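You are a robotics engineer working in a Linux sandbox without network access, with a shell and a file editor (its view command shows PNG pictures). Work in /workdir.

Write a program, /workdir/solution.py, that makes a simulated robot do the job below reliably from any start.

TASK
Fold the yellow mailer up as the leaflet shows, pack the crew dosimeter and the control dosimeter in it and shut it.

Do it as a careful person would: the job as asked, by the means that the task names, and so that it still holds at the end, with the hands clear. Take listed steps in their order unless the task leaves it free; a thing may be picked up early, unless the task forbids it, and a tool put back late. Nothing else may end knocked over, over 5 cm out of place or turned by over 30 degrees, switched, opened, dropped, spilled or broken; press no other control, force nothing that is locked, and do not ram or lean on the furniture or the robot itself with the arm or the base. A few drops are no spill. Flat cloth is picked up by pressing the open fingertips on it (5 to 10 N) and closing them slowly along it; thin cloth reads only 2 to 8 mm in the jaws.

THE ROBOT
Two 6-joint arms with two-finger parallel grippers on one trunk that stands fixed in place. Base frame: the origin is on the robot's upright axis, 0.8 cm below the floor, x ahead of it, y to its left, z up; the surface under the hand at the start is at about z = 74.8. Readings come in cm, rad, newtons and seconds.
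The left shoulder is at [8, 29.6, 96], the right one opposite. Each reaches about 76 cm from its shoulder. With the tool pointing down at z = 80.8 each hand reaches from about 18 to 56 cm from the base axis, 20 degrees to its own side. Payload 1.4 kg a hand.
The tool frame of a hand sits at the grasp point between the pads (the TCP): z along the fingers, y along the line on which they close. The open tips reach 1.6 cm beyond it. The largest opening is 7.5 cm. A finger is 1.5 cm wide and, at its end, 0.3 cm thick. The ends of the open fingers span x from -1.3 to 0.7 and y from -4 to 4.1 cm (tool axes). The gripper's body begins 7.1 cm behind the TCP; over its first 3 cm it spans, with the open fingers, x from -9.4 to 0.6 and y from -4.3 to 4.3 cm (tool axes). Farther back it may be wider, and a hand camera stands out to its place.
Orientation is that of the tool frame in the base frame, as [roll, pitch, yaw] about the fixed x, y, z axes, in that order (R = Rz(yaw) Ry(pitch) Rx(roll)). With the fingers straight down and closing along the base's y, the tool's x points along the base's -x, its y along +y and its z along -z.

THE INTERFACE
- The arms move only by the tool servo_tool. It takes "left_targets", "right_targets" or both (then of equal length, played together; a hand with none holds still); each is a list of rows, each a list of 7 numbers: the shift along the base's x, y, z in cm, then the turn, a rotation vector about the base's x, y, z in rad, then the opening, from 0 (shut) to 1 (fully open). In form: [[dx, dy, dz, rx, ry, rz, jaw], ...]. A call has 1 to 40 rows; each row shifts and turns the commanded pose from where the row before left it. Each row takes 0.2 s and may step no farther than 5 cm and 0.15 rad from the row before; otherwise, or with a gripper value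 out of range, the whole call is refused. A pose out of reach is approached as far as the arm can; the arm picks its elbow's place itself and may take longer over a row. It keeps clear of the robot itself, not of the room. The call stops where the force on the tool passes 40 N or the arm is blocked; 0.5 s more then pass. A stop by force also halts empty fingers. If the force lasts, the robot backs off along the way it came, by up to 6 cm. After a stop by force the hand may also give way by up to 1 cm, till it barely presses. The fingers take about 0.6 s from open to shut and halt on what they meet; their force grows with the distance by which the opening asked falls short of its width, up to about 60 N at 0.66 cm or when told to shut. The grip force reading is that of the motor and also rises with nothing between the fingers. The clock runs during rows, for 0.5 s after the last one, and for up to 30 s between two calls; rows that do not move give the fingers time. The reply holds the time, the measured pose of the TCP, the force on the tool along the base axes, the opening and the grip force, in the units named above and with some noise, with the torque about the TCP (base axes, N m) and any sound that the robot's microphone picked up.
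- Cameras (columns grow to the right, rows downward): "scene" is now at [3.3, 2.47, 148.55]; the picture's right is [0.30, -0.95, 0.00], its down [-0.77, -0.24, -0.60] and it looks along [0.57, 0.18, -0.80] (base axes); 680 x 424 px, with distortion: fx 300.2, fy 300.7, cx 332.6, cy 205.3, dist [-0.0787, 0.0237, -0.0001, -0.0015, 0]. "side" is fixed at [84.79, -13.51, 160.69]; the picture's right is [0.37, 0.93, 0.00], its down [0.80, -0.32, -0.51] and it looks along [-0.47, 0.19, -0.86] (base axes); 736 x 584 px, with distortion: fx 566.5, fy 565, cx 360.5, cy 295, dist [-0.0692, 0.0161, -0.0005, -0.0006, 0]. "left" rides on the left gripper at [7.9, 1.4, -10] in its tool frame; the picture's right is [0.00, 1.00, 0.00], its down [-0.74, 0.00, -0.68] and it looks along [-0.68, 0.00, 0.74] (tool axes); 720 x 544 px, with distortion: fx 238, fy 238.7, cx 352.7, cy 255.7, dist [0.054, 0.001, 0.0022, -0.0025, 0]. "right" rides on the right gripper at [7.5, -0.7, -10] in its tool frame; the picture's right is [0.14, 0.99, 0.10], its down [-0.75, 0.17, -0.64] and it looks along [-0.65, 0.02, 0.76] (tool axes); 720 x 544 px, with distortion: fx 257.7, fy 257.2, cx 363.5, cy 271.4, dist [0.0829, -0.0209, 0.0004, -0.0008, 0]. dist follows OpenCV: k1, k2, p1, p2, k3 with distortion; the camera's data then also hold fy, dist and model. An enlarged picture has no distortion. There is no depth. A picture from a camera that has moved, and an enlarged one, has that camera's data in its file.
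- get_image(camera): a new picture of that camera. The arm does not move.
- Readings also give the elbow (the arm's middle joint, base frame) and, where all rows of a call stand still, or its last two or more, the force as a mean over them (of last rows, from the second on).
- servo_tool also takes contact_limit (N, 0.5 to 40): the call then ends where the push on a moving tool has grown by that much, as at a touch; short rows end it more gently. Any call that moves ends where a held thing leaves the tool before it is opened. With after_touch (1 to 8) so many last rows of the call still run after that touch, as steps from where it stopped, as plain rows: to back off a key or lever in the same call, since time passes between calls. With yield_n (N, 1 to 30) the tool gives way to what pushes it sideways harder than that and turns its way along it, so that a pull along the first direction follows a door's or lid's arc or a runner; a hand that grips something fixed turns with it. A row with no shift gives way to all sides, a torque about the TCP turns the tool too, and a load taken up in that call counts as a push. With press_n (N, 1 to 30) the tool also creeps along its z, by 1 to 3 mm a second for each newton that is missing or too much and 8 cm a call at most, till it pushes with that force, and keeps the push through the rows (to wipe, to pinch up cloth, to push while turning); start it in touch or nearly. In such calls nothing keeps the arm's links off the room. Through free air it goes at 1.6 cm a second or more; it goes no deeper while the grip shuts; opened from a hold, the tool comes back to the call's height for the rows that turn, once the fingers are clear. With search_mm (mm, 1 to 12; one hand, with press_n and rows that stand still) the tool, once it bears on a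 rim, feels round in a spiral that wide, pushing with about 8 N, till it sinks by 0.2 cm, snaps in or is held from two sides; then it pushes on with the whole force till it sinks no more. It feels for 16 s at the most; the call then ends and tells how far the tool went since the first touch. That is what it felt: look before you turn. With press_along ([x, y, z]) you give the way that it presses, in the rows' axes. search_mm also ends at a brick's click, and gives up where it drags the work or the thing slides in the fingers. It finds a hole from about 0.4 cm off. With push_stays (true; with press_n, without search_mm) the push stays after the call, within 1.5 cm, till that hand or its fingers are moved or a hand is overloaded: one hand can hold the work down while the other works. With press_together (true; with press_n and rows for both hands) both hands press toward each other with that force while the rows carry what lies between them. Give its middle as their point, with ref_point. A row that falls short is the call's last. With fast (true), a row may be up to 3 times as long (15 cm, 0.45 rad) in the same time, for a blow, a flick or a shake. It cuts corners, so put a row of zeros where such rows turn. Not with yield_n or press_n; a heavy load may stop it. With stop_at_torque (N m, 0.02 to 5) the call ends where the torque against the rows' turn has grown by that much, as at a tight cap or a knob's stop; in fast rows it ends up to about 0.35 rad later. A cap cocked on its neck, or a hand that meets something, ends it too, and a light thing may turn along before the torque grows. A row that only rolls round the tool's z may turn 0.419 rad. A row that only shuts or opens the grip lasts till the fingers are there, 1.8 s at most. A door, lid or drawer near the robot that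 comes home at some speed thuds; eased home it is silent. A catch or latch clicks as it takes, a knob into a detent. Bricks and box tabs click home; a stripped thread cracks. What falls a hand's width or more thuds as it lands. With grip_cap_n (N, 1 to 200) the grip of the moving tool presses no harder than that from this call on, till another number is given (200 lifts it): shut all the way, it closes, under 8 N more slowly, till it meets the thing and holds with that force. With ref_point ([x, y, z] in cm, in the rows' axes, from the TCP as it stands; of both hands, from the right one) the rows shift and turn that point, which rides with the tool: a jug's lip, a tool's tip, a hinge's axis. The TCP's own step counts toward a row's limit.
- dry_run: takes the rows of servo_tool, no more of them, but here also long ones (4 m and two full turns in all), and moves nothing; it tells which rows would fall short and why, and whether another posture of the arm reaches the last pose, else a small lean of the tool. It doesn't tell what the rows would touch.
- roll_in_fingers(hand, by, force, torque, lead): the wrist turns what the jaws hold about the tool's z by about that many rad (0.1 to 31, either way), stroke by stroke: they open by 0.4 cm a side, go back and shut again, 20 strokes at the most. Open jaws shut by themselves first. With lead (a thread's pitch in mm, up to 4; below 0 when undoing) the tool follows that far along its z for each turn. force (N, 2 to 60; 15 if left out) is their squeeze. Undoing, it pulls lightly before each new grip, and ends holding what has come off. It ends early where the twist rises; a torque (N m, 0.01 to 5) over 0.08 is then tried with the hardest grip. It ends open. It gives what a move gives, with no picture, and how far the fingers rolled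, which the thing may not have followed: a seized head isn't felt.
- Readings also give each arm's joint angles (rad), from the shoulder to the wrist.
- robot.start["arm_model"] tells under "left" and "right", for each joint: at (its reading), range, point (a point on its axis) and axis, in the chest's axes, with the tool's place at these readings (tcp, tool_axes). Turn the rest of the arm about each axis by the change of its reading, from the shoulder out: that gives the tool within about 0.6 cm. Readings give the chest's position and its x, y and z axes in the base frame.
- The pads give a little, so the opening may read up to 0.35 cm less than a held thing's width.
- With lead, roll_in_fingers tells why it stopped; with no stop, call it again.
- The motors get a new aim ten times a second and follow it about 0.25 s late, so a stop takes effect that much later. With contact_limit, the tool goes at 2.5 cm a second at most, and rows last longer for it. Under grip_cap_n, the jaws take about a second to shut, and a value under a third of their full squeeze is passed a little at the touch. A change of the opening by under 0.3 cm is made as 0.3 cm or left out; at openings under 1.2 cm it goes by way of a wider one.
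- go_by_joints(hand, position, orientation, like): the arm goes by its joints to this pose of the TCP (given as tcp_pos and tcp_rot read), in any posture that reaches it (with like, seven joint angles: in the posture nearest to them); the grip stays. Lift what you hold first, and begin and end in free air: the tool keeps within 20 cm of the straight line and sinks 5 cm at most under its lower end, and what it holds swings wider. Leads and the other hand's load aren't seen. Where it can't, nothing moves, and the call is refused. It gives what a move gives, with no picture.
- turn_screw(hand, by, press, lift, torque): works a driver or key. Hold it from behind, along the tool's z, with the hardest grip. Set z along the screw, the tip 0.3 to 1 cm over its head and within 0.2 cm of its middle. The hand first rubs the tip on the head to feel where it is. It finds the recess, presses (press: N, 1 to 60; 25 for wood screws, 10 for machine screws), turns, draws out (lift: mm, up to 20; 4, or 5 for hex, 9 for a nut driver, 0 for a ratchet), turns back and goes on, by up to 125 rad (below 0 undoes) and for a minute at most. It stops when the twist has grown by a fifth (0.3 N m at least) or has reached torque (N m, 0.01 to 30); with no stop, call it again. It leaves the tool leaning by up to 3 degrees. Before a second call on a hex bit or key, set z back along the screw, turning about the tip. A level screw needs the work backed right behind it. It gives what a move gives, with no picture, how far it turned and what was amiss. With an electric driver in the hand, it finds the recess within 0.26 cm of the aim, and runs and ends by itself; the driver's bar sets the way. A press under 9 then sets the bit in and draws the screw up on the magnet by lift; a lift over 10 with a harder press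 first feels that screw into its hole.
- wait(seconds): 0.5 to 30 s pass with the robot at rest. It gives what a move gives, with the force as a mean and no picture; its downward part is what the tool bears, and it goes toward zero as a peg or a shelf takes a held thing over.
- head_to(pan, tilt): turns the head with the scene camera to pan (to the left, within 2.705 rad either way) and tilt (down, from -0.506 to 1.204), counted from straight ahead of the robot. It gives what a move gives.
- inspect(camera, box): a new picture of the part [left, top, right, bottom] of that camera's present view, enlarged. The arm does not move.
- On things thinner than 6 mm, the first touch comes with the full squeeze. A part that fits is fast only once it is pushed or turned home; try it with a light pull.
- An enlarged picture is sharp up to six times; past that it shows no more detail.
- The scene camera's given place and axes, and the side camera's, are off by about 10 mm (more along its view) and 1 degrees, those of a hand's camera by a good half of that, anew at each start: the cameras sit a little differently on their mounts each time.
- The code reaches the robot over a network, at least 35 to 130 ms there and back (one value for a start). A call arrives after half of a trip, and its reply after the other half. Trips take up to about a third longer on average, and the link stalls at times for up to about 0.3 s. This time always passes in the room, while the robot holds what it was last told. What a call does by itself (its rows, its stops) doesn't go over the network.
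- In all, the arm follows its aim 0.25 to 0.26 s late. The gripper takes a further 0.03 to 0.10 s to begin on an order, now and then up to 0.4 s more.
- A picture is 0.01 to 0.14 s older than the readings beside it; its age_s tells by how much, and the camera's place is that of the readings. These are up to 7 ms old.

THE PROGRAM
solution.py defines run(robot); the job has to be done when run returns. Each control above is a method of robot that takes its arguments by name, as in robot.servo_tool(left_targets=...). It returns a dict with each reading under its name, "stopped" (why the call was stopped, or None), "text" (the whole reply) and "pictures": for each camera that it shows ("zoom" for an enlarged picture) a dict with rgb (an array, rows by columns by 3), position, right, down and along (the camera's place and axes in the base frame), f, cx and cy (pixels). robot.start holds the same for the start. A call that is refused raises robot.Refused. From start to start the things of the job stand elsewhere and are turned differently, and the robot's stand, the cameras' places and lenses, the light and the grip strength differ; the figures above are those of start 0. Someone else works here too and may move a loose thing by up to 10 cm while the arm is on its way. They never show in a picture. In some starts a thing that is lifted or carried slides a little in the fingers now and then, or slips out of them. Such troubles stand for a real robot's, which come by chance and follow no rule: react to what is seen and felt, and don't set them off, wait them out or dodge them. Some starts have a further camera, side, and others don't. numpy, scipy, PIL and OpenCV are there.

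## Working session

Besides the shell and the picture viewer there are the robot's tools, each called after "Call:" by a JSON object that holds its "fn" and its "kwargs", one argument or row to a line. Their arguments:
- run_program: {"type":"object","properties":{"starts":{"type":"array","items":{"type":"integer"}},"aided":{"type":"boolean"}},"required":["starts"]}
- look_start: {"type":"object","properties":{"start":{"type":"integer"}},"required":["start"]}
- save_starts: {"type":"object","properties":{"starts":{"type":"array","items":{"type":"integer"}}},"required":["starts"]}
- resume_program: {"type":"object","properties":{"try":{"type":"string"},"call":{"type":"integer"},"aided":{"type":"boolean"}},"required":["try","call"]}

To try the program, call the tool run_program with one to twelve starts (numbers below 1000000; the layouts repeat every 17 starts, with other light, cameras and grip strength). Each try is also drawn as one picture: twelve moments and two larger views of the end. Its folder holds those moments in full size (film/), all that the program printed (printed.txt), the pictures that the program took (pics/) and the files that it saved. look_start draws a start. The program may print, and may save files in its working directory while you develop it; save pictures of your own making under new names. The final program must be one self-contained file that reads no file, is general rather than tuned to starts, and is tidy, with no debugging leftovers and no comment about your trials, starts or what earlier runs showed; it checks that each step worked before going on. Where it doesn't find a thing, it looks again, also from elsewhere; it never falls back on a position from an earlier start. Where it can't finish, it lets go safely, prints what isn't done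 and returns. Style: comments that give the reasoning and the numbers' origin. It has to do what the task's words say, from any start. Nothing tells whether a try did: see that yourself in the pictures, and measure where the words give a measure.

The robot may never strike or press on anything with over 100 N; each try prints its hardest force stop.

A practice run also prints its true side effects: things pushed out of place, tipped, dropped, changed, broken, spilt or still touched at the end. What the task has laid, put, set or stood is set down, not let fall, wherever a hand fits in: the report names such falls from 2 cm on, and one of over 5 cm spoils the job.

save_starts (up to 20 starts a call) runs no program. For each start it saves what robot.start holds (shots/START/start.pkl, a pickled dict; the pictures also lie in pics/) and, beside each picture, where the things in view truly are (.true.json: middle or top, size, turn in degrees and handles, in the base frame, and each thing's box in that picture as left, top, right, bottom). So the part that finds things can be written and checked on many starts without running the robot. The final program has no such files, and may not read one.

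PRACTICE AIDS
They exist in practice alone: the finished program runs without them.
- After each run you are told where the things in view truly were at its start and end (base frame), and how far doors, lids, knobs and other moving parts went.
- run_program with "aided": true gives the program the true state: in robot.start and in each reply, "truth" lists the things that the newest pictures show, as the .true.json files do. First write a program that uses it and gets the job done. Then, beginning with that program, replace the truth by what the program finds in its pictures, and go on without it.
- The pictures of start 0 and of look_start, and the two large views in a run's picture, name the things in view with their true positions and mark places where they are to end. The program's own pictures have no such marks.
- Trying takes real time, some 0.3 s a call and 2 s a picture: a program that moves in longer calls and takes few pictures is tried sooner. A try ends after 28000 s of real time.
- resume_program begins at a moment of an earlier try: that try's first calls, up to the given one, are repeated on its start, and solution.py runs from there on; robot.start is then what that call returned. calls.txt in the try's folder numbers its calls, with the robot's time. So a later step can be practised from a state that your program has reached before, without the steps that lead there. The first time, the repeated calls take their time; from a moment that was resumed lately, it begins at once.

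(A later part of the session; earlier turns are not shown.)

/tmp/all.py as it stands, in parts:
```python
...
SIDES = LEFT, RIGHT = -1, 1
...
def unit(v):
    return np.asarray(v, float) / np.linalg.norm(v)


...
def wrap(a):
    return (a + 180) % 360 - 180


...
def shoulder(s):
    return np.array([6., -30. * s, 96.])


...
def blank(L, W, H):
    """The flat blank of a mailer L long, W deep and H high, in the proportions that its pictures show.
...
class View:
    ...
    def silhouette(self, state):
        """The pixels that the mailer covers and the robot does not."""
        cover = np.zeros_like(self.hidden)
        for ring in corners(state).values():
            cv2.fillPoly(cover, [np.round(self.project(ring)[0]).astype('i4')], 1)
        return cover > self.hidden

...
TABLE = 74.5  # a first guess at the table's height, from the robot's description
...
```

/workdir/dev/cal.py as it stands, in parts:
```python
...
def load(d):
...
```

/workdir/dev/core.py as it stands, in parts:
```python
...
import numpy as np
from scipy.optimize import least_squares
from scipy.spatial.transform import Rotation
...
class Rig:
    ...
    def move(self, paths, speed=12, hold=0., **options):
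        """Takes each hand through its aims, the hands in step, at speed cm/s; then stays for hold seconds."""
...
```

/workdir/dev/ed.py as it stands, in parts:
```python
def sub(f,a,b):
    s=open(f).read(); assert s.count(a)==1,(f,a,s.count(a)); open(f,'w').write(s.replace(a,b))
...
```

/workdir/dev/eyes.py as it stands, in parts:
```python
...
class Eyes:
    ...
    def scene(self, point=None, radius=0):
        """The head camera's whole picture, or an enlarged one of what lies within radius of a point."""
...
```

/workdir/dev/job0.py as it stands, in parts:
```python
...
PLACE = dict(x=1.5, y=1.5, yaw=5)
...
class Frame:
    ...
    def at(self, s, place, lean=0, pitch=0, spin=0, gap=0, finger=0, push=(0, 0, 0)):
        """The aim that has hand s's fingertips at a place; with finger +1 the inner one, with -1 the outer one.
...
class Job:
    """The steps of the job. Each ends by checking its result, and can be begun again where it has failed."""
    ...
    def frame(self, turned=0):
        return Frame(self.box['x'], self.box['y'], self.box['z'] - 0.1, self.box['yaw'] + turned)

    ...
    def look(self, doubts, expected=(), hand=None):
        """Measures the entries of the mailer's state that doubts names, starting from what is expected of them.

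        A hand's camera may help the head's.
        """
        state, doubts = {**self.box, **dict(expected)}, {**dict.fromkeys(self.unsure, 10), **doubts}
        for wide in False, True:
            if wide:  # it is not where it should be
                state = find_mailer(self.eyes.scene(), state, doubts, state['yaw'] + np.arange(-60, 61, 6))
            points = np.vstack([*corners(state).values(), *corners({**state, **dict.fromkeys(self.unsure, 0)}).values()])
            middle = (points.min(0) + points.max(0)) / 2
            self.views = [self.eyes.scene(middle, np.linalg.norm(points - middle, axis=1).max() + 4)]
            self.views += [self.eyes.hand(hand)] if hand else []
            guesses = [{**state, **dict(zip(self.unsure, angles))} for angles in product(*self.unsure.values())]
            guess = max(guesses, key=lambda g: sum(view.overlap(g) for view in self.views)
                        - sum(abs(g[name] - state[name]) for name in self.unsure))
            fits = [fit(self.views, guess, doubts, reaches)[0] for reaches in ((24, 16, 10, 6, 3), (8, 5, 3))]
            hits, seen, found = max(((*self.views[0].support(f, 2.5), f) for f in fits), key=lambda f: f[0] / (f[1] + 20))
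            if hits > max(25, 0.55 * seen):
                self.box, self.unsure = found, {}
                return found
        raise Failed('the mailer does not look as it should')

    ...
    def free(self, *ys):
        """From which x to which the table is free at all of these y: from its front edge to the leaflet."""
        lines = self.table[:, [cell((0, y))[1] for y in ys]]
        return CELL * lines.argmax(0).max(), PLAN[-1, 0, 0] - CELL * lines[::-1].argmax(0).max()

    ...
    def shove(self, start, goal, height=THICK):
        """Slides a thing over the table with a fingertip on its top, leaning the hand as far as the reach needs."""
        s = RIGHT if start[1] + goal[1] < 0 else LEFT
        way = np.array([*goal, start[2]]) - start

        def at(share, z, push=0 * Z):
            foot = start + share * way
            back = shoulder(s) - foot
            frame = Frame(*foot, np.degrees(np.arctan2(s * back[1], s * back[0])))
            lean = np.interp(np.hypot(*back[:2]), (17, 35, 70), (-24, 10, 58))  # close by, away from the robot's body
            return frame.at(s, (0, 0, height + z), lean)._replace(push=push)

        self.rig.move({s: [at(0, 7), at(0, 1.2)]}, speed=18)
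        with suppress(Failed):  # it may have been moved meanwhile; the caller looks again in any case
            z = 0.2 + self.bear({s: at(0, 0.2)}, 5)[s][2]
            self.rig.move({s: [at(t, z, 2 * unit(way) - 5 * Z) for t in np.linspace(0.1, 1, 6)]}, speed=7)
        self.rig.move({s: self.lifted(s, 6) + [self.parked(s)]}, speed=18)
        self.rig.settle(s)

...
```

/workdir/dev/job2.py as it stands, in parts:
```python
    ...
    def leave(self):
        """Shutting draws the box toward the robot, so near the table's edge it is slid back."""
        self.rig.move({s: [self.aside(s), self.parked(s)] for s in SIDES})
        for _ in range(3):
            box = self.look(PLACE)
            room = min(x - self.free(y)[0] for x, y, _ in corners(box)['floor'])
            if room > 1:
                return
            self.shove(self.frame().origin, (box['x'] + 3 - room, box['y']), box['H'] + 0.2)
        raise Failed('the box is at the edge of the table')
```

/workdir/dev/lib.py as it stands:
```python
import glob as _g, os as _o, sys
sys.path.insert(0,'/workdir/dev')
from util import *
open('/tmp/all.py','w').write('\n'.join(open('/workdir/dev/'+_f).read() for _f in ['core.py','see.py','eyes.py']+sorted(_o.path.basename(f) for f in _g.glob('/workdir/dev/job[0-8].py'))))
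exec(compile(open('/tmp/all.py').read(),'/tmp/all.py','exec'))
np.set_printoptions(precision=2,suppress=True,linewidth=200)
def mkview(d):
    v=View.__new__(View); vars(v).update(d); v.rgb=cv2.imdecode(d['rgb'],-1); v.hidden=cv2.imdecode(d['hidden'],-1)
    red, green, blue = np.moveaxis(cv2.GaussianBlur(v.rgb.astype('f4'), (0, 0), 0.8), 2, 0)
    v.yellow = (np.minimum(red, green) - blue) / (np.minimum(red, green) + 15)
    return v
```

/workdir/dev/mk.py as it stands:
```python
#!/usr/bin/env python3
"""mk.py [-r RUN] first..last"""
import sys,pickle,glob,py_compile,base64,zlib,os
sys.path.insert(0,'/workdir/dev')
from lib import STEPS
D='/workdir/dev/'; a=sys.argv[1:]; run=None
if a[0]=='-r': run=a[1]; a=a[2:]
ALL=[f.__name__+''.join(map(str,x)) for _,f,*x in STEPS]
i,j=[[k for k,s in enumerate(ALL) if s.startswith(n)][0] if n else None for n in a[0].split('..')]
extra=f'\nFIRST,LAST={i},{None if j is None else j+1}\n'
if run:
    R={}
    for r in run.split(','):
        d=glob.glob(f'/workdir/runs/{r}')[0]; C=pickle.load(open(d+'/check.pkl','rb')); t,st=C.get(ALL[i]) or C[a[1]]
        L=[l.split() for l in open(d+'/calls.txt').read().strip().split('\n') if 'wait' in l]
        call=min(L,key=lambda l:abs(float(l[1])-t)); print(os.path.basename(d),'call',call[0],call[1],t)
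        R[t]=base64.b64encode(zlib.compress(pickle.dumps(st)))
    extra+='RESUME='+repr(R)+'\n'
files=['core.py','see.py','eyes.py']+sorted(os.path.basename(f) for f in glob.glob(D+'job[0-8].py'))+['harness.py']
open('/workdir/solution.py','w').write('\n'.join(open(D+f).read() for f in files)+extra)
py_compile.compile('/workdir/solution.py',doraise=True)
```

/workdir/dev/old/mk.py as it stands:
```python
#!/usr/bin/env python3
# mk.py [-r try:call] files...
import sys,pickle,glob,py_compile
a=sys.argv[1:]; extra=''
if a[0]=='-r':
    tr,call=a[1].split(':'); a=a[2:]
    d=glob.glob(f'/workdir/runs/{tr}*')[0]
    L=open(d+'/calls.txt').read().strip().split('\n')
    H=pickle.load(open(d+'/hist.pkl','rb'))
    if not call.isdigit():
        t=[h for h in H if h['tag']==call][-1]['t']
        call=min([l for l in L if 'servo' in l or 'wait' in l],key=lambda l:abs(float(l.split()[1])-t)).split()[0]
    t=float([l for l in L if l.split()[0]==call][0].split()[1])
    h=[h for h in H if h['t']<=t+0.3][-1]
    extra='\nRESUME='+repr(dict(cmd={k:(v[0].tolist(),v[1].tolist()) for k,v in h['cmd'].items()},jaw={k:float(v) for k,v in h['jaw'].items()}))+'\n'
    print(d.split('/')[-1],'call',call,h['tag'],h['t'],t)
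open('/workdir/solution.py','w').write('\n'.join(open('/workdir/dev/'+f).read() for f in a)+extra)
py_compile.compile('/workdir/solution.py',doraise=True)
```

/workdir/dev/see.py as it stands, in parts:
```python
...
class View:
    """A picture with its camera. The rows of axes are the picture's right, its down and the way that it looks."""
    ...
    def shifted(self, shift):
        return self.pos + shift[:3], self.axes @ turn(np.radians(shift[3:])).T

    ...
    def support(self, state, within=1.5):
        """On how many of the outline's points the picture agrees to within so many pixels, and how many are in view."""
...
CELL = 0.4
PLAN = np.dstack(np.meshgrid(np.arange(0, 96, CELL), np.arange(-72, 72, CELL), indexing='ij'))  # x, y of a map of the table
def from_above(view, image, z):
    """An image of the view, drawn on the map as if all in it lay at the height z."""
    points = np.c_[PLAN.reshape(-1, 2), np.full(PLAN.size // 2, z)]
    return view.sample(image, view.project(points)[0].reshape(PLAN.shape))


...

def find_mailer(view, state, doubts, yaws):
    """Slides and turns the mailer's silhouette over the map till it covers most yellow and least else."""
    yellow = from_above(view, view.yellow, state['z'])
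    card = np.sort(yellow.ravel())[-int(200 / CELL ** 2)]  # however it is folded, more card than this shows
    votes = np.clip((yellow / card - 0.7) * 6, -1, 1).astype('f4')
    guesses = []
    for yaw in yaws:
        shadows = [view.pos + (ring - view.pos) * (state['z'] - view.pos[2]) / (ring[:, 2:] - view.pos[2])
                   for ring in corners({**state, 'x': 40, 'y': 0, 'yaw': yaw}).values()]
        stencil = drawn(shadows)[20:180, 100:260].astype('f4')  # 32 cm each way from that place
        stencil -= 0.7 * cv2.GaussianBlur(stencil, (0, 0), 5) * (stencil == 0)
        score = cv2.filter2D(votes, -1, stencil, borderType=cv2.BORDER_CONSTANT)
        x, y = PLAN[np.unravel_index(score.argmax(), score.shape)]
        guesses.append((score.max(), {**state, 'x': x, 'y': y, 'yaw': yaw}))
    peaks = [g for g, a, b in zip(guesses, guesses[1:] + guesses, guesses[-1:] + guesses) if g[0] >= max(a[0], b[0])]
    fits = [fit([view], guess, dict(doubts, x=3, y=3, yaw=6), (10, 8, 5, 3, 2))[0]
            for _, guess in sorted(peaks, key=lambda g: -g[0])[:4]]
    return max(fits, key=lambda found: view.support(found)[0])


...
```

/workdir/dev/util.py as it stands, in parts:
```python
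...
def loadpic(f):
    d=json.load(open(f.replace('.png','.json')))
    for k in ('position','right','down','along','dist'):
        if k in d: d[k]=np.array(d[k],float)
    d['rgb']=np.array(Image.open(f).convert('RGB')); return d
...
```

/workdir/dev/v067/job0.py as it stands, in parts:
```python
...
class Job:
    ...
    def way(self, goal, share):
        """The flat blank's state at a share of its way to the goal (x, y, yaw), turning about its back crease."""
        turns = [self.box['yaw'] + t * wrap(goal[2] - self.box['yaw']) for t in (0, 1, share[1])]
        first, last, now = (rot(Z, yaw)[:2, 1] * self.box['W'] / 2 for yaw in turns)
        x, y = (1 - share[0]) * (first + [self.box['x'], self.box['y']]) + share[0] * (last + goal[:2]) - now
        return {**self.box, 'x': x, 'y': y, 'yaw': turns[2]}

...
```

View /tmp/a.png

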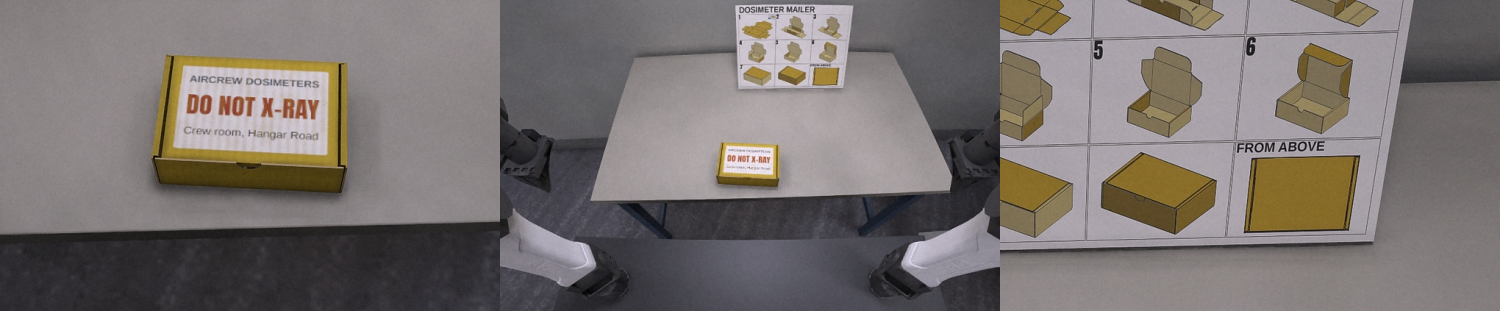

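```bash
cd /workdir/dev && cat > q.py <<'E'
from lib import *
rows=[]
for f in sorted(glob.glob('../runs/0[678]*/hist.pkl')):
    try: H=pickle.load(open(f,'rb'))
    except Exception: continue
    for a,b in zip(H,H[1:]):
        if a['tag'].startswith('bear') and b['tag'].startswith('shove'):
            for s in SIDES:
                ta,tb=[h['pose'][s][1]+1.6*h['pose'][s][2][:,2] for h in (a,b)]
                if np.linalg.norm(ta-tb)<1: continue
                for t in a['truth'] or []:
                    if 'dosimeter' in t['name'] and np.linalg.norm(np.array(t['centre'])[:2]-ta[:2])<3:
                        u=[x for x in b['truth'] if x['name']==t['name']]
                        if not u: continue
                        d=np.array(u[0]['centre'])-t['centre']; w=tb-ta; out=unit((ta-shoulder(s))*[1,1,0])
                        rows.append((np.degrees(np.arccos(-a['pose'][s][2][2,2])),np.degrees(np.arccos(unit(w*[1,1,0])@out)),np.linalg.norm(w[:2]),np.linalg.norm((w-d)[:2]),f.split('/')[2]))
for r in sorted(rows): print('lean %.0f dir %.0f way %.1f slip %.1f %s'%r)
E
python3 q.py | tail -70
```

```text
lean 7 dir 90 way 22.9 slip 0.9 068_start41
lean 7 dir 67 way 10.6 slip 0.3 068_start41
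lean 8 dir 78 way 4.7 slip 0.1 085_start73
lean 8 dir 59 way 3.5 slip 0.1 068_start44
lean 8 dir 69 way 2.5 slip 0.2 082_start61
lean 8 dir 79 way 7.3 slip 0.1 068_start55
lean 8 dir 69 way 14.1 slip 0.4 068_start36
lean 8 dir 66 way 13.7 slip 0.3 068_start44
lean 8 dir 99 way 8.7 slip 0.2 068_start36
lean 8 dir 32 way 20.7 slip 0.4 068_start44
lean 8 dir 41 way 15.3 slip 0.4 085_start73
lean 9 dir 42 way 15.4 slip 0.3 081_start56
lean 9 dir 81 way 13.9 slip 0.1 068_start35
lean 9 dir 83 way 13.6 slip 0.3 068_start45
lean 9 dir 82 way 13.1 slip 0.5 085_start79
lean 10 dir 79 way 9.8 slip 0.2 085_start69
lean 10 dir 43 way 26.7 slip 0.8 082_start61
lean 11 dir 84 way 12.7 slip 0.3 085_start68
lean 11 dir 84 way 12.3 slip 0.3 075_start51
lean 12 dir 7 way 13.4 slip 0.4 075_start46
lean 12 dir 6 way 13.4 slip 0.6 082_start63
lean 13 dir 14 way 11.8 slip 0.3 081_start52
lean 14 dir 75 way 10.3 slip 0.3 085_start75
lean 15 dir 74 way 10.4 slip 0.3 081_start58
lean 15 dir 18 way 14.0 slip 0.1 082_start62
lean 15 dir 22 way 14.8 slip 0.1 068_start45
lean 15 dir 33 way 12.4 slip 0.1 082_start54
lean 16 dir 21 way 14.7 slip 0.1 085_start79
lean 16 dir 33 way 12.2 slip 0.2 081_start54
lean 16 dir 47 way 9.5 slip 0.2 075_start46
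lean 18 dir 7 way 9.0 slip 0.1 082_start60
lean 19 dir 2 way 7.0 slip 0.1 068_start35
lean 20 dir 26 way 14.7 slip 0.3 085_start72
lean 20 dir 48 way 19.4 slip 0.3 075_start38
lean 20 dir 44 way 3.9 slip 0.2 085_start67
lean 22 dir 40 way 4.5 slip 0.2 085_start79
lean 22 dir 1 way 5.1 slip 0.8 068_start40
lean 22 dir 2 way 4.9 slip 0.3 081_start57
lean 22 dir 36 way 5.4 slip 0.3 082_start54
lean 22 dir 0 way 4.8 slip 0.2 085_start74
lean 23 dir 42 way 5.7 slip 0.7 082_start64
lean 23 dir 8 way 5.1 slip 0.4 081_start58
lean 23 dir 39 way 5.4 slip 0.1 081_start54
lean 23 dir 133 way 24.9 slip 0.9 082_start54
lean 23 dir 7 way 5.1 slip 0.1 085_start75
lean 23 dir 6 way 5.0 slip 0.5 068_start41
lean 24 dir 6 way 3.5 slip 0.2 082_start53
lean 25 dir 3 way 3.6 slip 0.2 081_start53
lean 25 dir 19 way 3.6 slip 0.4 068_start36
lean 25 dir 37 way 2.7 slip 0.6 085_start76
lean 25 dir 63 way 5.1 slip 0.3 085_start64
lean 26 dir 66 way 6.1 slip 0.2 075_start47
lean 26 dir 60 way 5.1 slip 0.2 077_start47
lean 32 dir 175 way 3.5 slip 0.1 085_start76
lean 33 dir 64 way 10.4 slip 0.2 077_start50
lean 33 dir 78 way 10.3 slip 0.2 075_start50
lean 33 dir 69 way 10.1 slip 0.3 082_start67
lean 34 dir 176 way 2.3 slip 0.0 085_start76
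lean 49 dir 176 way 14.3 slip 2.2 085_start76
lean 49 dir 177 way 15.8 slip 15.4 085_start76
lean 50 dir 177 way 16.6 slip 16.2 085_start76
lean 50 dir 177 way 16.5 slip 16.2 085_start76
lean 51 dir 176 way 17.0 slip 16.8 085_start76
lean 51 dir 177 way 17.5 slip 17.1 085_start76
lean 52 dir 177 way 19.6 slip 19.6 085_start76
lean 52 dir 177 way 19.7 slip 19.5 085_start76
lean 52 dir 177 way 20.0 slip 19.8 085_start76
lean 52 dir 176 way 16.7 slip 0.5 081_start59
lean 54 dir 101 way 13.4 slip 0.6 085_start76
lean 54 dir 102 way 13.3 slip 0.3 081_start59
```

```bash
cd /workdir/dev && mkdir -p v085 && cp core.py see.py eyes.py job?.py v085/ && cat > e.py <<'E'
from ed import *
sub('job0.py','''            self.rig.move({s: [at(t, z, 2 * unit(way) - 5 * Z) for t in np.linspace(0.1, 1, 6)]}, speed=7)
''','''            stroke = [at(t, z, 2.5 * unit(way) - 6.5 * Z) for t in np.linspace(0, 1, 7)]
            # A stretched arm's elbow has to turn fast for little way, and lifts the fingertip where it trails.
            self.rig.move({s: stroke}, speed=3 if np.hypot(*(shoulder(s) - start)[:2]) > 55 else 7)
''')
sub('job2.py','''            self.shove(self.frame().origin, (box['x'] + 3 - room, box['y']), box['H'] + 0.2)
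''','''            start = self.frame().origin
            box['x'] += 3 - room
            self.shove(start, (box['x'], box['y']), box['H'] + 0.2)
''')
sub('see.py','''def find_mailer(view, state, doubts, yaws):
    """Slides and turns the mailer's silhouette over the map till it covers most yellow and least else."""
    yellow = from_above(view, view.yellow, state['z'])
    card = np.sort(yellow.ravel())[-int(200 / CELL ** 2)]  # however it is folded, more card than this shows
    votes = np.clip((yellow / card - 0.7) * 6, -1, 1).astype('f4')
''','''def find_mailer(view, state, doubts, yaws, region=1):
    """Slides and turns the mailer's silhouette over a region of the map till it covers most yellow and least else."""
    yellow = from_above(view, view.yellow, state['z']) * region
    card = np.sort(yellow.ravel())[-int(120 / CELL ** 2)]  # however it is folded, more square cm than this show
    votes = np.clip((yellow / max(card, 0.2) - 0.7) * 6, -1, 1).astype('f4')
    votes[binary_fill_holes(votes > 0) & (votes < 0)] = 1  # the label on the lid, or a dosimeter in the box
''')
sub('core.py','from scipy.optimize','from scipy.ndimage import binary_fill_holes\nfrom scipy.optimize')
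sub('job0.py','''                state = find_mailer(self.eyes.scene(), state, doubts, state['yaw'] + np.arange(-60, 61, 6))
''','''                yaws = state['yaw'] + np.arange(-60, 61, 6)
                state = find_mailer(self.eyes.scene(), state, doubts, yaws, PLAN[..., 0] < self.free(-20, 0, 20)[1] + 5)
''')
E
python3 e.py; cat > q.py <<'E'
from lib import *
import time
for run in ('085_start67','085_start79','085_start76','085_start64'):
    Ls=pickle.load(open(f'../runs/{run}/looks.pkl','rb'))
    C=pickle.load(open(f'../runs/{run}/check.pkl','rb'))
    st=C['leave'][1]
    table=st['job']['table']
    J=Job.__new__(Job); J.table=table
    print(run,[J.free(y) for y in (-20,0,20)],J.free(-20,0,20))
    for f in sorted(glob.glob(f'../runs/{run}/pics/*_scene.png'))[-3:]:
        v=View(loadpic(f)); v.pos,v.axes=v.shifted(st['eyes']['head']); v.doubt=(.1,.05)
        for box in (st['job']['box'],C['fold_wings'][1]['job']['box']):
            r=find_mailer(v,box,PLACE,box['yaw']+np.arange(-60,61,6),PLAN[...,0]<J.free(-20,0,20)[1]+5)
            print(f[-13:],[round(r[k],1) for k in ('x','y','yaw','lid')],v.support(r))
E
python3 q.py
```

```text
085_start67 [(np.float64(32.4), np.float64(75.60000000000001)), (np.float64(32.0), np.float64(75.60000000000001)), (np.float64(31.200000000000003), np.float64(95.60000000000001))] (np.float64(32.4), np.float64(75.60000000000001))
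420_scene.png [np.float64(41.8), np.float64(0.3), np.float64(-93.2), np.float64(90.7)] (np.int64(453), 571)
420_scene.png [np.float64(39.0), np.float64(-0.5), np.float64(-20.5), np.float64(4.8)] (np.int64(91), 512)
429_scene.png [np.float64(41.8), np.float64(0.3), np.float64(-93.2), np.float64(90.7)] (np.int64(456), 568)
429_scene.png [np.float64(38.9), np.float64(-0.4), np.float64(-20.6), np.float64(4.8)] (np.int64(90), 522)
438_scene.png [np.float64(41.8), np.float64(0.3), np.float64(-93.3), np.float64(90.7)] (np.int64(446), 554)
438_scene.png [np.float64(39.1), np.float64(-0.5), np.float64(-20.6), np.float64(4.8)] (np.int64(85), 514)
085_start79 [(np.float64(27.200000000000003), np.float64(75.60000000000001)), (np.float64(32.4), np.float64(80.80000000000001)), (np.float64(38.400000000000006), np.float64(95.60000000000001))] (np.float64(38.400000000000006), np.float64(75.60000000000001))
409_scene.png [np.float64(45.5), np.float64(-0.1), np.float64(-92.7), np.float64(91.0)] (np.int64(498), 591)
409_scene.png [np.float64(35.7), np.float64(0.3), np.float64(-92.0), np.float64(5.1)] (np.int64(152), 589)
418_scene.png [np.float64(45.5), np.float64(-0.1), np.float64(-92.7), np.float64(91.0)] (np.int64(499), 591)
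418_scene.png [np.float64(35.7), np.float64(0.3), np.float64(-92.0), np.float64(5.1)] (np.int64(150), 588)
427_scene.png [np.float64(45.5), np.float64(-0.1), np.float64(-92.7), np.float64(91.0)] (np.int64(492), 584)
427_scene.png [np.float64(35.7), np.float64(0.3), np.float64(-92.0), np.float64(5.1)] (np.int64(153), 584)
085_start76 [(np.float64(37.2), np.float64(95.60000000000001)), (np.float64(33.2), np.float64(95.60000000000001)), (np.float64(29.200000000000003), np.float64(72.4))] (np.float64(37.2), np.float64(72.4))
374_scene.png [np.float64(56.7), np.float64(0.8), np.float64(-88.8), np.float64(90.9)] (np.int64(130), 500)
374_scene.png [np.float64(42.6), np.float64(0.5), np.float64(-88.7), np.float64(7.0)] (np.int64(470), 504)
382_scene.png [np.float64(56.7), np.float64(0.8), np.float64(-89.0), np.float64(90.9)] (np.int64(130), 500)
382_scene.png [np.float64(42.6), np.float64(0.5), np.float64(-88.7), np.float64(7.0)] (np.int64(472), 502)
390_scene.png [np.float64(56.7), np.float64(0.8), np.float64(-88.9), np.float64(90.9)] (np.int64(133), 496)
390_scene.png [np.float64(42.6), np.float64(0.5), np.float64(-88.7), np.float64(7.0)] (np.int64(473), 504)
085_start64 [(np.float64(24.400000000000002), np.float64(82.0)), (np.float64(24.0), np.float64(68.0)), (np.float64(24.0), np.float64(67.60000000000001))] (np.float64(24.400000000000002), np.float64(67.60000000000001))
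285_scene.png [np.float64(52.0), np.float64(1.8), np.float64(-85.9), np.float64(90.6)] (np.int64(203), 605)
285_scene.png [np.float64(39.4), np.float64(0.8), np.float64(-88.9), np.float64(6.1)] (np.int64(488), 536)
304_scene.png [np.float64(52.0), np.float64(1.8), np.float64(-85.7), np.float64(90.6)] (np.int64(193), 606)
304_scene.png [np.float64(39.4), np.float64(0.8), np.float64(-88.9), np.float64(6.1)] (np.int64(482), 533)
312_scene.png [np.float64(52.0), np.float64(1.8), np.float64(-85.8), np.float64(90.6)] (np.int64(194), 609)
312_scene.png [np.float64(39.4), np.float64(0.8), np.float64(-88.9), np.float64(6.1)] (np.int64(483), 533)
```

```bash
cd /workdir/dev && cat > q.py <<'E'
from lib import *
import time
from multiprocessing import Pool
def one(d):
    try: H=pickle.load(open(d+'/hist.pkl','rb'))
    except Exception: return
    if not H or not H[0]['tag'].startswith('survey'): return
    fs=sorted(glob.glob(d+'/pics/*_scene.png')); zs=sorted(glob.glob(d+'/pics/*_zoom.png'))
    f=[f for f in fs if f<zs[0]][-1]
    T=[t for h in H[:4] for t in h['truth'] or [] if t['name']=='yellow mailer'][0]
    v=View(loadpic(f)); v.doubt=(.01,.01)
    sizes = dict(L=17.2, W=11.9, H=5.2); box = {**sizes, **dict.fromkeys(blank(**sizes), 0), 'tilt': 0, 'z': TABLE}
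    r=find_mailer(v,box,dict(PLACE,L=1.5,W=1,H=.5),range(-180,180,6))
    y=np.sort(from_above(v,v.yellow,TABLE).ravel()); own=np.median(v.yellow[v.silhouette(r)])
    h,n=v.support(r)
    return '%s d=%.1f dyaw=%.0f sup=%.2f own/120=%.2f own/200=%.2f'%(d[8:],np.hypot(r['x']-T['centre'][0],r['y']-T['centre'][1]),wrap(r['yaw']-T['yaw']),h/n,own/y[-750],own/y[-1250])
with Pool(2) as p:
    for r in p.map(one,sorted(glob.glob('../runs/08*')+glob.glob('../runs/07*')+glob.glob('../runs/068*'))):
        if r: print(r)
E
OMP_NUM_THREADS=1 python3 q.py
```

```text
068_start35 d=0.6 dyaw=-0 sup=0.81 own/120=0.94 own/200=0.96
068_start36 d=2.1 dyaw=-1 sup=0.99 own/120=0.95 own/200=0.96
068_start40 d=2.7 dyaw=0 sup=0.98 own/120=0.95 own/200=0.97
068_start41 d=1.1 dyaw=1 sup=1.00 own/120=0.94 own/200=0.96
068_start43 d=1.2 dyaw=-0 sup=0.96 own/120=0.95 own/200=0.96
068_start44 d=2.1 dyaw=0 sup=0.82 own/120=0.95 own/200=0.96
068_start45 d=1.5 dyaw=-1 sup=0.91 own/120=0.95 own/200=0.96
068_start55 d=2.5 dyaw=-0 sup=0.84 own/120=0.95 own/200=0.96
075_start38 d=1.3 dyaw=0 sup=0.85 own/120=0.95 own/200=0.96
075_start46 d=1.6 dyaw=-0 sup=0.99 own/120=0.96 own/200=0.97
075_start47 d=2.0 dyaw=-1 sup=1.00 own/120=0.95 own/200=0.96
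075_start48 d=2.8 dyaw=0 sup=0.97 own/120=0.95 own/200=0.97
075_start49 d=0.2 dyaw=-1 sup=0.99 own/120=0.95 own/200=0.96
075_start50 d=1.6 dyaw=-0 sup=1.00 own/120=0.94 own/200=0.96
075_start51 d=3.8 dyaw=0 sup=0.90 own/120=0.95 own/200=0.96
077_start47 d=2.0 dyaw=-1 sup=1.00 own/120=0.95 own/200=0.96
077_start48 d=2.8 dyaw=0 sup=0.98 own/120=0.95 own/200=0.97
077_start49 d=0.2 dyaw=-1 sup=0.99 own/120=0.95 own/200=0.96
077_start50 d=1.6 dyaw=-0 sup=1.00 own/120=0.95 own/200=0.96
081_start52 d=1.6 dyaw=-0 sup=0.80 own/120=0.94 own/200=0.96
081_start53 d=1.0 dyaw=-1 sup=1.00 own/120=0.95 own/200=0.96
081_start54 d=0.6 dyaw=-0 sup=0.99 own/120=0.96 own/200=0.97
081_start56 d=0.9 dyaw=0 sup=1.00 own/120=0.95 own/200=0.96
081_start57 d=0.5 dyaw=0 sup=0.98 own/120=0.95 own/200=0.96
081_start58 d=2.5 dyaw=-0 sup=0.99 own/120=0.95 own/200=0.96
081_start59 d=1.2 dyaw=1 sup=0.88 own/120=0.89 own/200=0.94
081_start65 d=0.6 dyaw=-0 sup=0.98 own/120=0.95 own/200=0.96
082_start53 d=1.0 dyaw=-1 sup=1.00 own/120=0.95 own/200=0.96
082_start54 d=0.6 dyaw=-0 sup=0.99 own/120=0.96 own/200=0.97
082_start60 d=0.7 dyaw=-0 sup=0.95 own/120=0.95 own/200=0.96
082_start61 d=0.9 dyaw=-0 sup=0.81 own/120=0.96 own/200=0.97
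082_start62 d=0.7 dyaw=-0 sup=0.91 own/120=0.95 own/200=0.96
082_start63 d=1.5 dyaw=0 sup=0.99 own/120=0.95 own/200=0.96
082_start64 d=3.1 dyaw=-0 sup=1.00 own/120=0.94 own/200=0.95
082_start65 d=0.6 dyaw=-0 sup=0.98 own/120=0.95 own/200=0.96
082_start66 d=0.4 dyaw=1 sup=0.99 own/120=0.94 own/200=0.96
082_start67 d=0.7 dyaw=0 sup=1.00 own/120=0.94 own/200=0.95
085_start64 d=3.1 dyaw=-0 sup=1.00 own/120=0.94 own/200=0.95
085_start65 d=0.6 dyaw=-0 sup=0.98 own/120=0.95 own/200=0.96
085_start66 d=0.4 dyaw=1 sup=0.99 own/120=0.94 own/200=0.96
085_start67 d=0.7 dyaw=0 sup=1.00 own/120=0.94 own/200=0.95
085_start68 d=2.3 dyaw=-1 sup=0.96 own/120=0.95 own/200=0.96
085_start69 d=0.4 dyaw=1 sup=0.80 own/120=0.95 own/200=0.96
085_start72 d=1.3 dyaw=0 sup=0.84 own/120=0.94 own/200=0.96
085_start73 d=1.7 dyaw=0 sup=1.00 own/120=0.96 own/200=0.97
085_start74 d=1.1 dyaw=0 sup=0.98 own/120=0.95 own/200=0.97
085_start75 d=0.3 dyaw=0 sup=0.99 own/120=0.95 own/200=0.96
085_start76 d=1.7 dyaw=-1 sup=0.87 own/120=0.95 own/200=0.96
085_start79 d=2.5 dyaw=-1 sup=0.96 own/120=0.96 own/200=0.97
```

```bash
cd /workdir/dev && python3 mk.py -r 085_start76 packcontrol..packcontrol
```

```text
085_start76 call 255 501.8 501.8
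```

Call:
{"fn": "resume_program", "kwargs": {
  "try": "085_start76",
  "call": 255,
  "aided": true
}}

```text
start 76: the program ran to its end; ended at 572 s after 37 calls; force stops 0; side effects: none; picture: runs/086_start76/film.png
truly, at the start (base frame, cm): yellow mailer middle [42.3, 14.4, 74.8], turned -100.0 degrees; crew dosimeter middle [57.0, 46.3, 75.5], turned 93.0 degrees; yellow mailer inside top [42.7, 14.3, 74.9], turned -100.0 degrees; control dosimeter middle [71.0, -13.6, 75.5], turned -82.0 degrees; yellow mailer left front ear middle [35.5, 26.8, 74.8], turned to -0.0 degrees (shut 90.0, open 0.0); yellow mailer left inner wall middle [45.3, 31.7, 74.8], turned to 0.0 degrees (shut 90.0, open 0.0); yellow mailer left wall top middle [44.8, 28.7, 74.8], turned to 0.0 degrees (shut 90.0, open 0.0); yellow mailer left outer wall middle [44.3, 25.7, 74.8], turned to 0.0 degrees (shut 90.0, open 0.0); yellow mailer right inner wall middle [39.2, -2.9, 74.8], turned to 0.0 degrees (shut 90.0, open 0.0)
truly, at the end (base frame, cm): yellow mailer middle [42.3, -0.1, 74.8], turned -90.0 degrees; crew dosimeter middle [42.3, 2.9, 75.7], turned -2.0 degrees; yellow mailer inside top [42.7, -0.1, 74.9], turned -90.0 degrees; control dosimeter middle [43.1, -3.0, 75.7], turned -179.0 degrees; yellow mailer left lid wing middle [48.1, 9.9, 86.7], turned to 0.4 degrees (shut 90.0, open 0.0); yellow mailer left front ear middle [38.8, 8.3, 77.5], turned to 89.5 degrees (shut 90.0, open 0.0)
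truly, parts that move: yellow mailer left front ear turns from 90 (shut) to 0 (open) degrees: -0 at the start, -0 to 158.1 on the way, 89.5 at the end; yellow mailer left inner wall turns from 90 (shut) to 0 (open) degrees: 0 at the start, 0 to 109.4 on the way, 93.1 at the end; yellow mailer left wall top turns from 90 (shut) to 0 (open) degrees: 0 at the start, 0 to 103.2 on the way, 87.1 at the end; yellow mailer left outer wall turns from 90 (shut) to 0 (open) degrees: 0 at the start, -2.2 to 90.4 on the way, 89.6 at the end; yellow mailer right inner wall turns from 90 (shut) to 0 (open) degrees: 0 at the start, 0 to 106.2 on the way, 92.3 at the end; yellow mailer front wall turns from 90 (shut) to 0 (open) degrees: 0 at the start, 0 to 106.3 on the way, 89.3 at the end; yellow mailer left back ear turns from 90 (shut) to 0 (open) degrees: 0 at the start, -11.1 to 161.7 on the way, 89.5 at the end; yellow mailer right outer wall turns from 90 (shut) to 0 (open) degrees: 0 at the start, 0 to 90.5 on the way, 89.6 at the end
DONE [42.3 -0.1 74.8] -90/0 lfe=90 []
```

```bash
cd /workdir/dev && cat > q.py <<'E'
from lib import *
H=pickle.load(open(glob.glob('../runs/'+sys.argv[1]+'*/hist.pkl')[0],'rb'))
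for h in H:
        d=[t for t in h['truth'] or [] if 'control' in t['name']]
        p=h['pose'][1]; tip=p[1]+1.6*p[2][:,2]
        if d and h['tag'].startswith(('shove','bear')): print(round(h['t']),h['tag'],d[0]['centre'],d[0]['yaw'],d[0].get('tilt'),tip)
E
python3 q.py 086; grep -E "shove|bear" ../runs/086*/log.txt | cut -c1-60
```

```text
507 shove:12 [71.0, -13.6, 75.5] -82.0 0 [ 71.76 -12.96  77.46]
510 bear:5 [71.0, -13.6, 75.5] -82.0 0 [ 71.37 -13.12  76.07]
516 shove:17 [71.6, -26.5, 75.5] -93.0 0 [ 72.05 -26.58  75.98]
521 shove:18 [71.6, -26.5, 75.5] -93.0 0 [ 24.37 -47.94  93.91]
526 shove:12 [71.6, -26.5, 75.5] -93.0 0 [ 72.57 -26.16  77.65]
529 bear:5 [71.6, -26.5, 75.5] -93.0 0 [ 72.33 -26.28  76.07]
538 shove:17 [52.9, -25.7, 75.5] -92.0 0 [ 53.52 -25.71  75.99]
542 shove:18 [52.9, -25.6, 75.5] -92.0 0 [ 24.35 -47.86  93.76]
507 shove:12 r e[-0.1 0.0 -0.0] F[-1 0 2] :: [42.3 -0.1 74.8
510 bear:5 r e[-0.4 -0.1 -0.4] F[-0 -0 4] :: [42.3 -0.1 74.8
516 shove:17 r e[0.1 -0.5 -0.5] F[-2 2 7] :: [42.3 -0.1 74.8
521 shove:18 r e[0.4 0.1 -0.1] F[0 -1 1] :: [42.3 -0.1 74.8]
526 shove:12 r e[-0.1 0.0 0.2] F[-1 -0 1] :: [42.3 -0.1 74.8
529 bear:5 r e[-0.3 -0.1 -0.4] F[-0 -0 4] :: [42.3 -0.1 74.8
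538 shove:17 r e[-0.4 0.3 -0.5] F[3 -1 7] :: [42.3 -0.1 74.8
542 shove:18 r e[0.3 0.1 -0.2] F[1 -1 1] :: [42.3 -0.1 74.8]
```

```bash
cd /workdir/dev && cat > e.py <<'E'
from ed import *
sub('job0.py','''            # A stretched arm's elbow has to turn fast for little way, and lifts the fingertip where it trails.
''','''            # Far out it goes slowly, as a stretched arm's elbow has to turn a lot for little way.
''')
E
python3 e.py; python3 -c "import lib"; wc /tmp/all.py; for f in core.py see.py eyes.py job?.py; do awk -v f=$f 'length>120{print f":"NR": "$0}' $f; done; ls ../shots | tr '\n' ' '; ls ../runs/00[1-4]*/pics | head -30; ls ..
```

```text
 1599 11533 86242 /tmp/all.py
core.py:78:     return Aim(a.pos + share * (b.pos - a.pos), turn(share * rotvec(b.rot @ a.rot.T)) @ a.rot, a.gap + share * (b.gap - a.gap))
core.py:124:     """The first of these aims that leaves room for the joints' offsets (up to 0.07 rad) and for a push, or else the best."""
core.py:174:         stages = [{s: path[min(i, len(path) - 1)] for s, path in paths.items()} for i in range(max(map(len, paths.values())))]
core.py:178:             n = 1 + int(max(max(np.linalg.norm(b.pos - a.pos) / (0.2 * speed), np.linalg.norm(rotvec(b.rot @ a.rot.T)) / 0.13,
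core.py:185:             rows = {HAND[s] + '_targets': [[*(b[s].pos - a[s].pos), *rotvec(b[s].rot @ a[s].rot.T), np.clip(b[s].gap / 7.5, 0, 1)]
see.py:173:         return np.concatenate([np.zeros(0)] + [((views[i].project(weights @ points, shifts[i])[0] - found) * normals).sum(1)
see.py:192:                 slopes.append(1e3 * (misses(np.vstack(list(corners(now).values())) if k < len(names) else points, shifts) - miss))
see.py:203: PLAN = np.dstack(np.meshgrid(np.arange(0, 96, CELL), np.arange(-72, 72, CELL), indexing='ij'))  # x, y of a map of the table
see.py:290:         rays = np.c_[cv2.undistortPoints((ring - view.centre) / view.focal, np.eye(3), view.dist)[:, 0], np.ones(len(ring))] @ view.axes
see.py:294:         area, plan = cv2.intersectConvexConvex(*(cv2.convexHull((view.pos + rays * (h - view.pos[2]) / rays[:, 2:])[:, :2].astype('f4'))
see.py:301:             found.append((np.percentile(colour[inside], 70), Brick(np.array([*middle, z]), yaw + 90 * (b > a), max(a, b), min(a, b))))
eyes.py:79:         """Puts a view's camera where it truly stood over the flat blank; tells whether the picture shows that clearly."""
eyes.py:116:                 # Compared 15 cm ahead of the lens, where the fingertips are; the joints' play leaves 0.17 cm and 0.3 degrees.
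eyes.py:117:                 rows += [(pos + 15 * axes[2] - true_pos - 15 * true_axes[2]) / 0.17, np.degrees(rotvec(axes.T @ true_axes)) / 0.3]
eyes.py:124:         return {**state, **{k: state[k] + d for k, d in zip(('x', 'y', 'z', 'yaw'), x)}, **{k: state[k] * (1 + x[4]) for k in 'LWH'}}
job0.py:161:             points = np.vstack([*corners(state).values(), *corners({**state, **dict.fromkeys(self.unsure, 0)}).values()])
job0.py:169:             hits, seen, found = max(((*self.views[0].support(f, 2.5), f) for f in fits), key=lambda f: f[0] / (f[1] + 20))
job0.py:372:             rig.move({s: [at(touch, 1.5 * Z - (4 if a else 5) * outward(a), a) for a in np.linspace(0, top, 10)]}, speed=8)
job1.py:36:             z, pitch, spin = (np.interp(a, (20, 75, 160), marks) for marks in ((1.2, 2.3, 1.8), (25, 25, 36), (15, 15, 30)))
job1.py:72:         """The inner fingertip on the inner wall, when that is rolled over by the angle a; the outer one behind the wall."""
job1.py:99:         The wall is left upright: if it leans back, its ears stand higher than the side walls that are to roll over them.
job1.py:130:         rolling = [self.over_side(s, a, lean, force=force) for a, lean, force in ((100, 15, 2), (120, 7, 2), (140, 0, 0))]
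job1.py:141:         Leaned inward and then straightened, it lifts them over the floor; leaned inward again and pressed, it drives them in.
job2.py:11:         """The best way to take a dosimeter: the room that it leaves (cm), the hand, and the frame along the dosimeter."""
job2.py:13:         card = [self.frame().point(s, (L / 2 + u, v * W, 0))[:2] for u, v in ((0, -0.5), (0, 0), (0, 0.5), (H - 1.7, 0.5))]
job2.py:148:         """A wing that is 15 degrees short of square would land on its wall, so one that comes near that is folded again."""
0 1 10 100 101 102 103 104 105 106 107 108 109 11 110 111 112 113 114 115 116 117 118 119 12 120 121 122 123 124 125 126 127 128 129 13 130 131 132 133 134 135 136 137 14 15 16 2 3 4 5 6 64 66 7 8 9 ../runs/002_start3/pics:
000_left.json
000_left.png
000_right.json
000_right.png
000_scene.json
000_scene.png
000_side.json
000_side.png
001_zoom.json
001_zoom.png
002_zoom.json
002_zoom.png
003_zoom.json
003_zoom.png
004_zoom.json
004_zoom.png
005_zoom.json
005_zoom.png
006_zoom.json
006_zoom.png
007_zoom.json
007_zoom.png

../runs/003_start3/pics:
000_left.json
000_left.png
000_right.json
000_right.png
000_scene.json
__pycache__
dev
pics
runs
shots
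solution.py
start0
```

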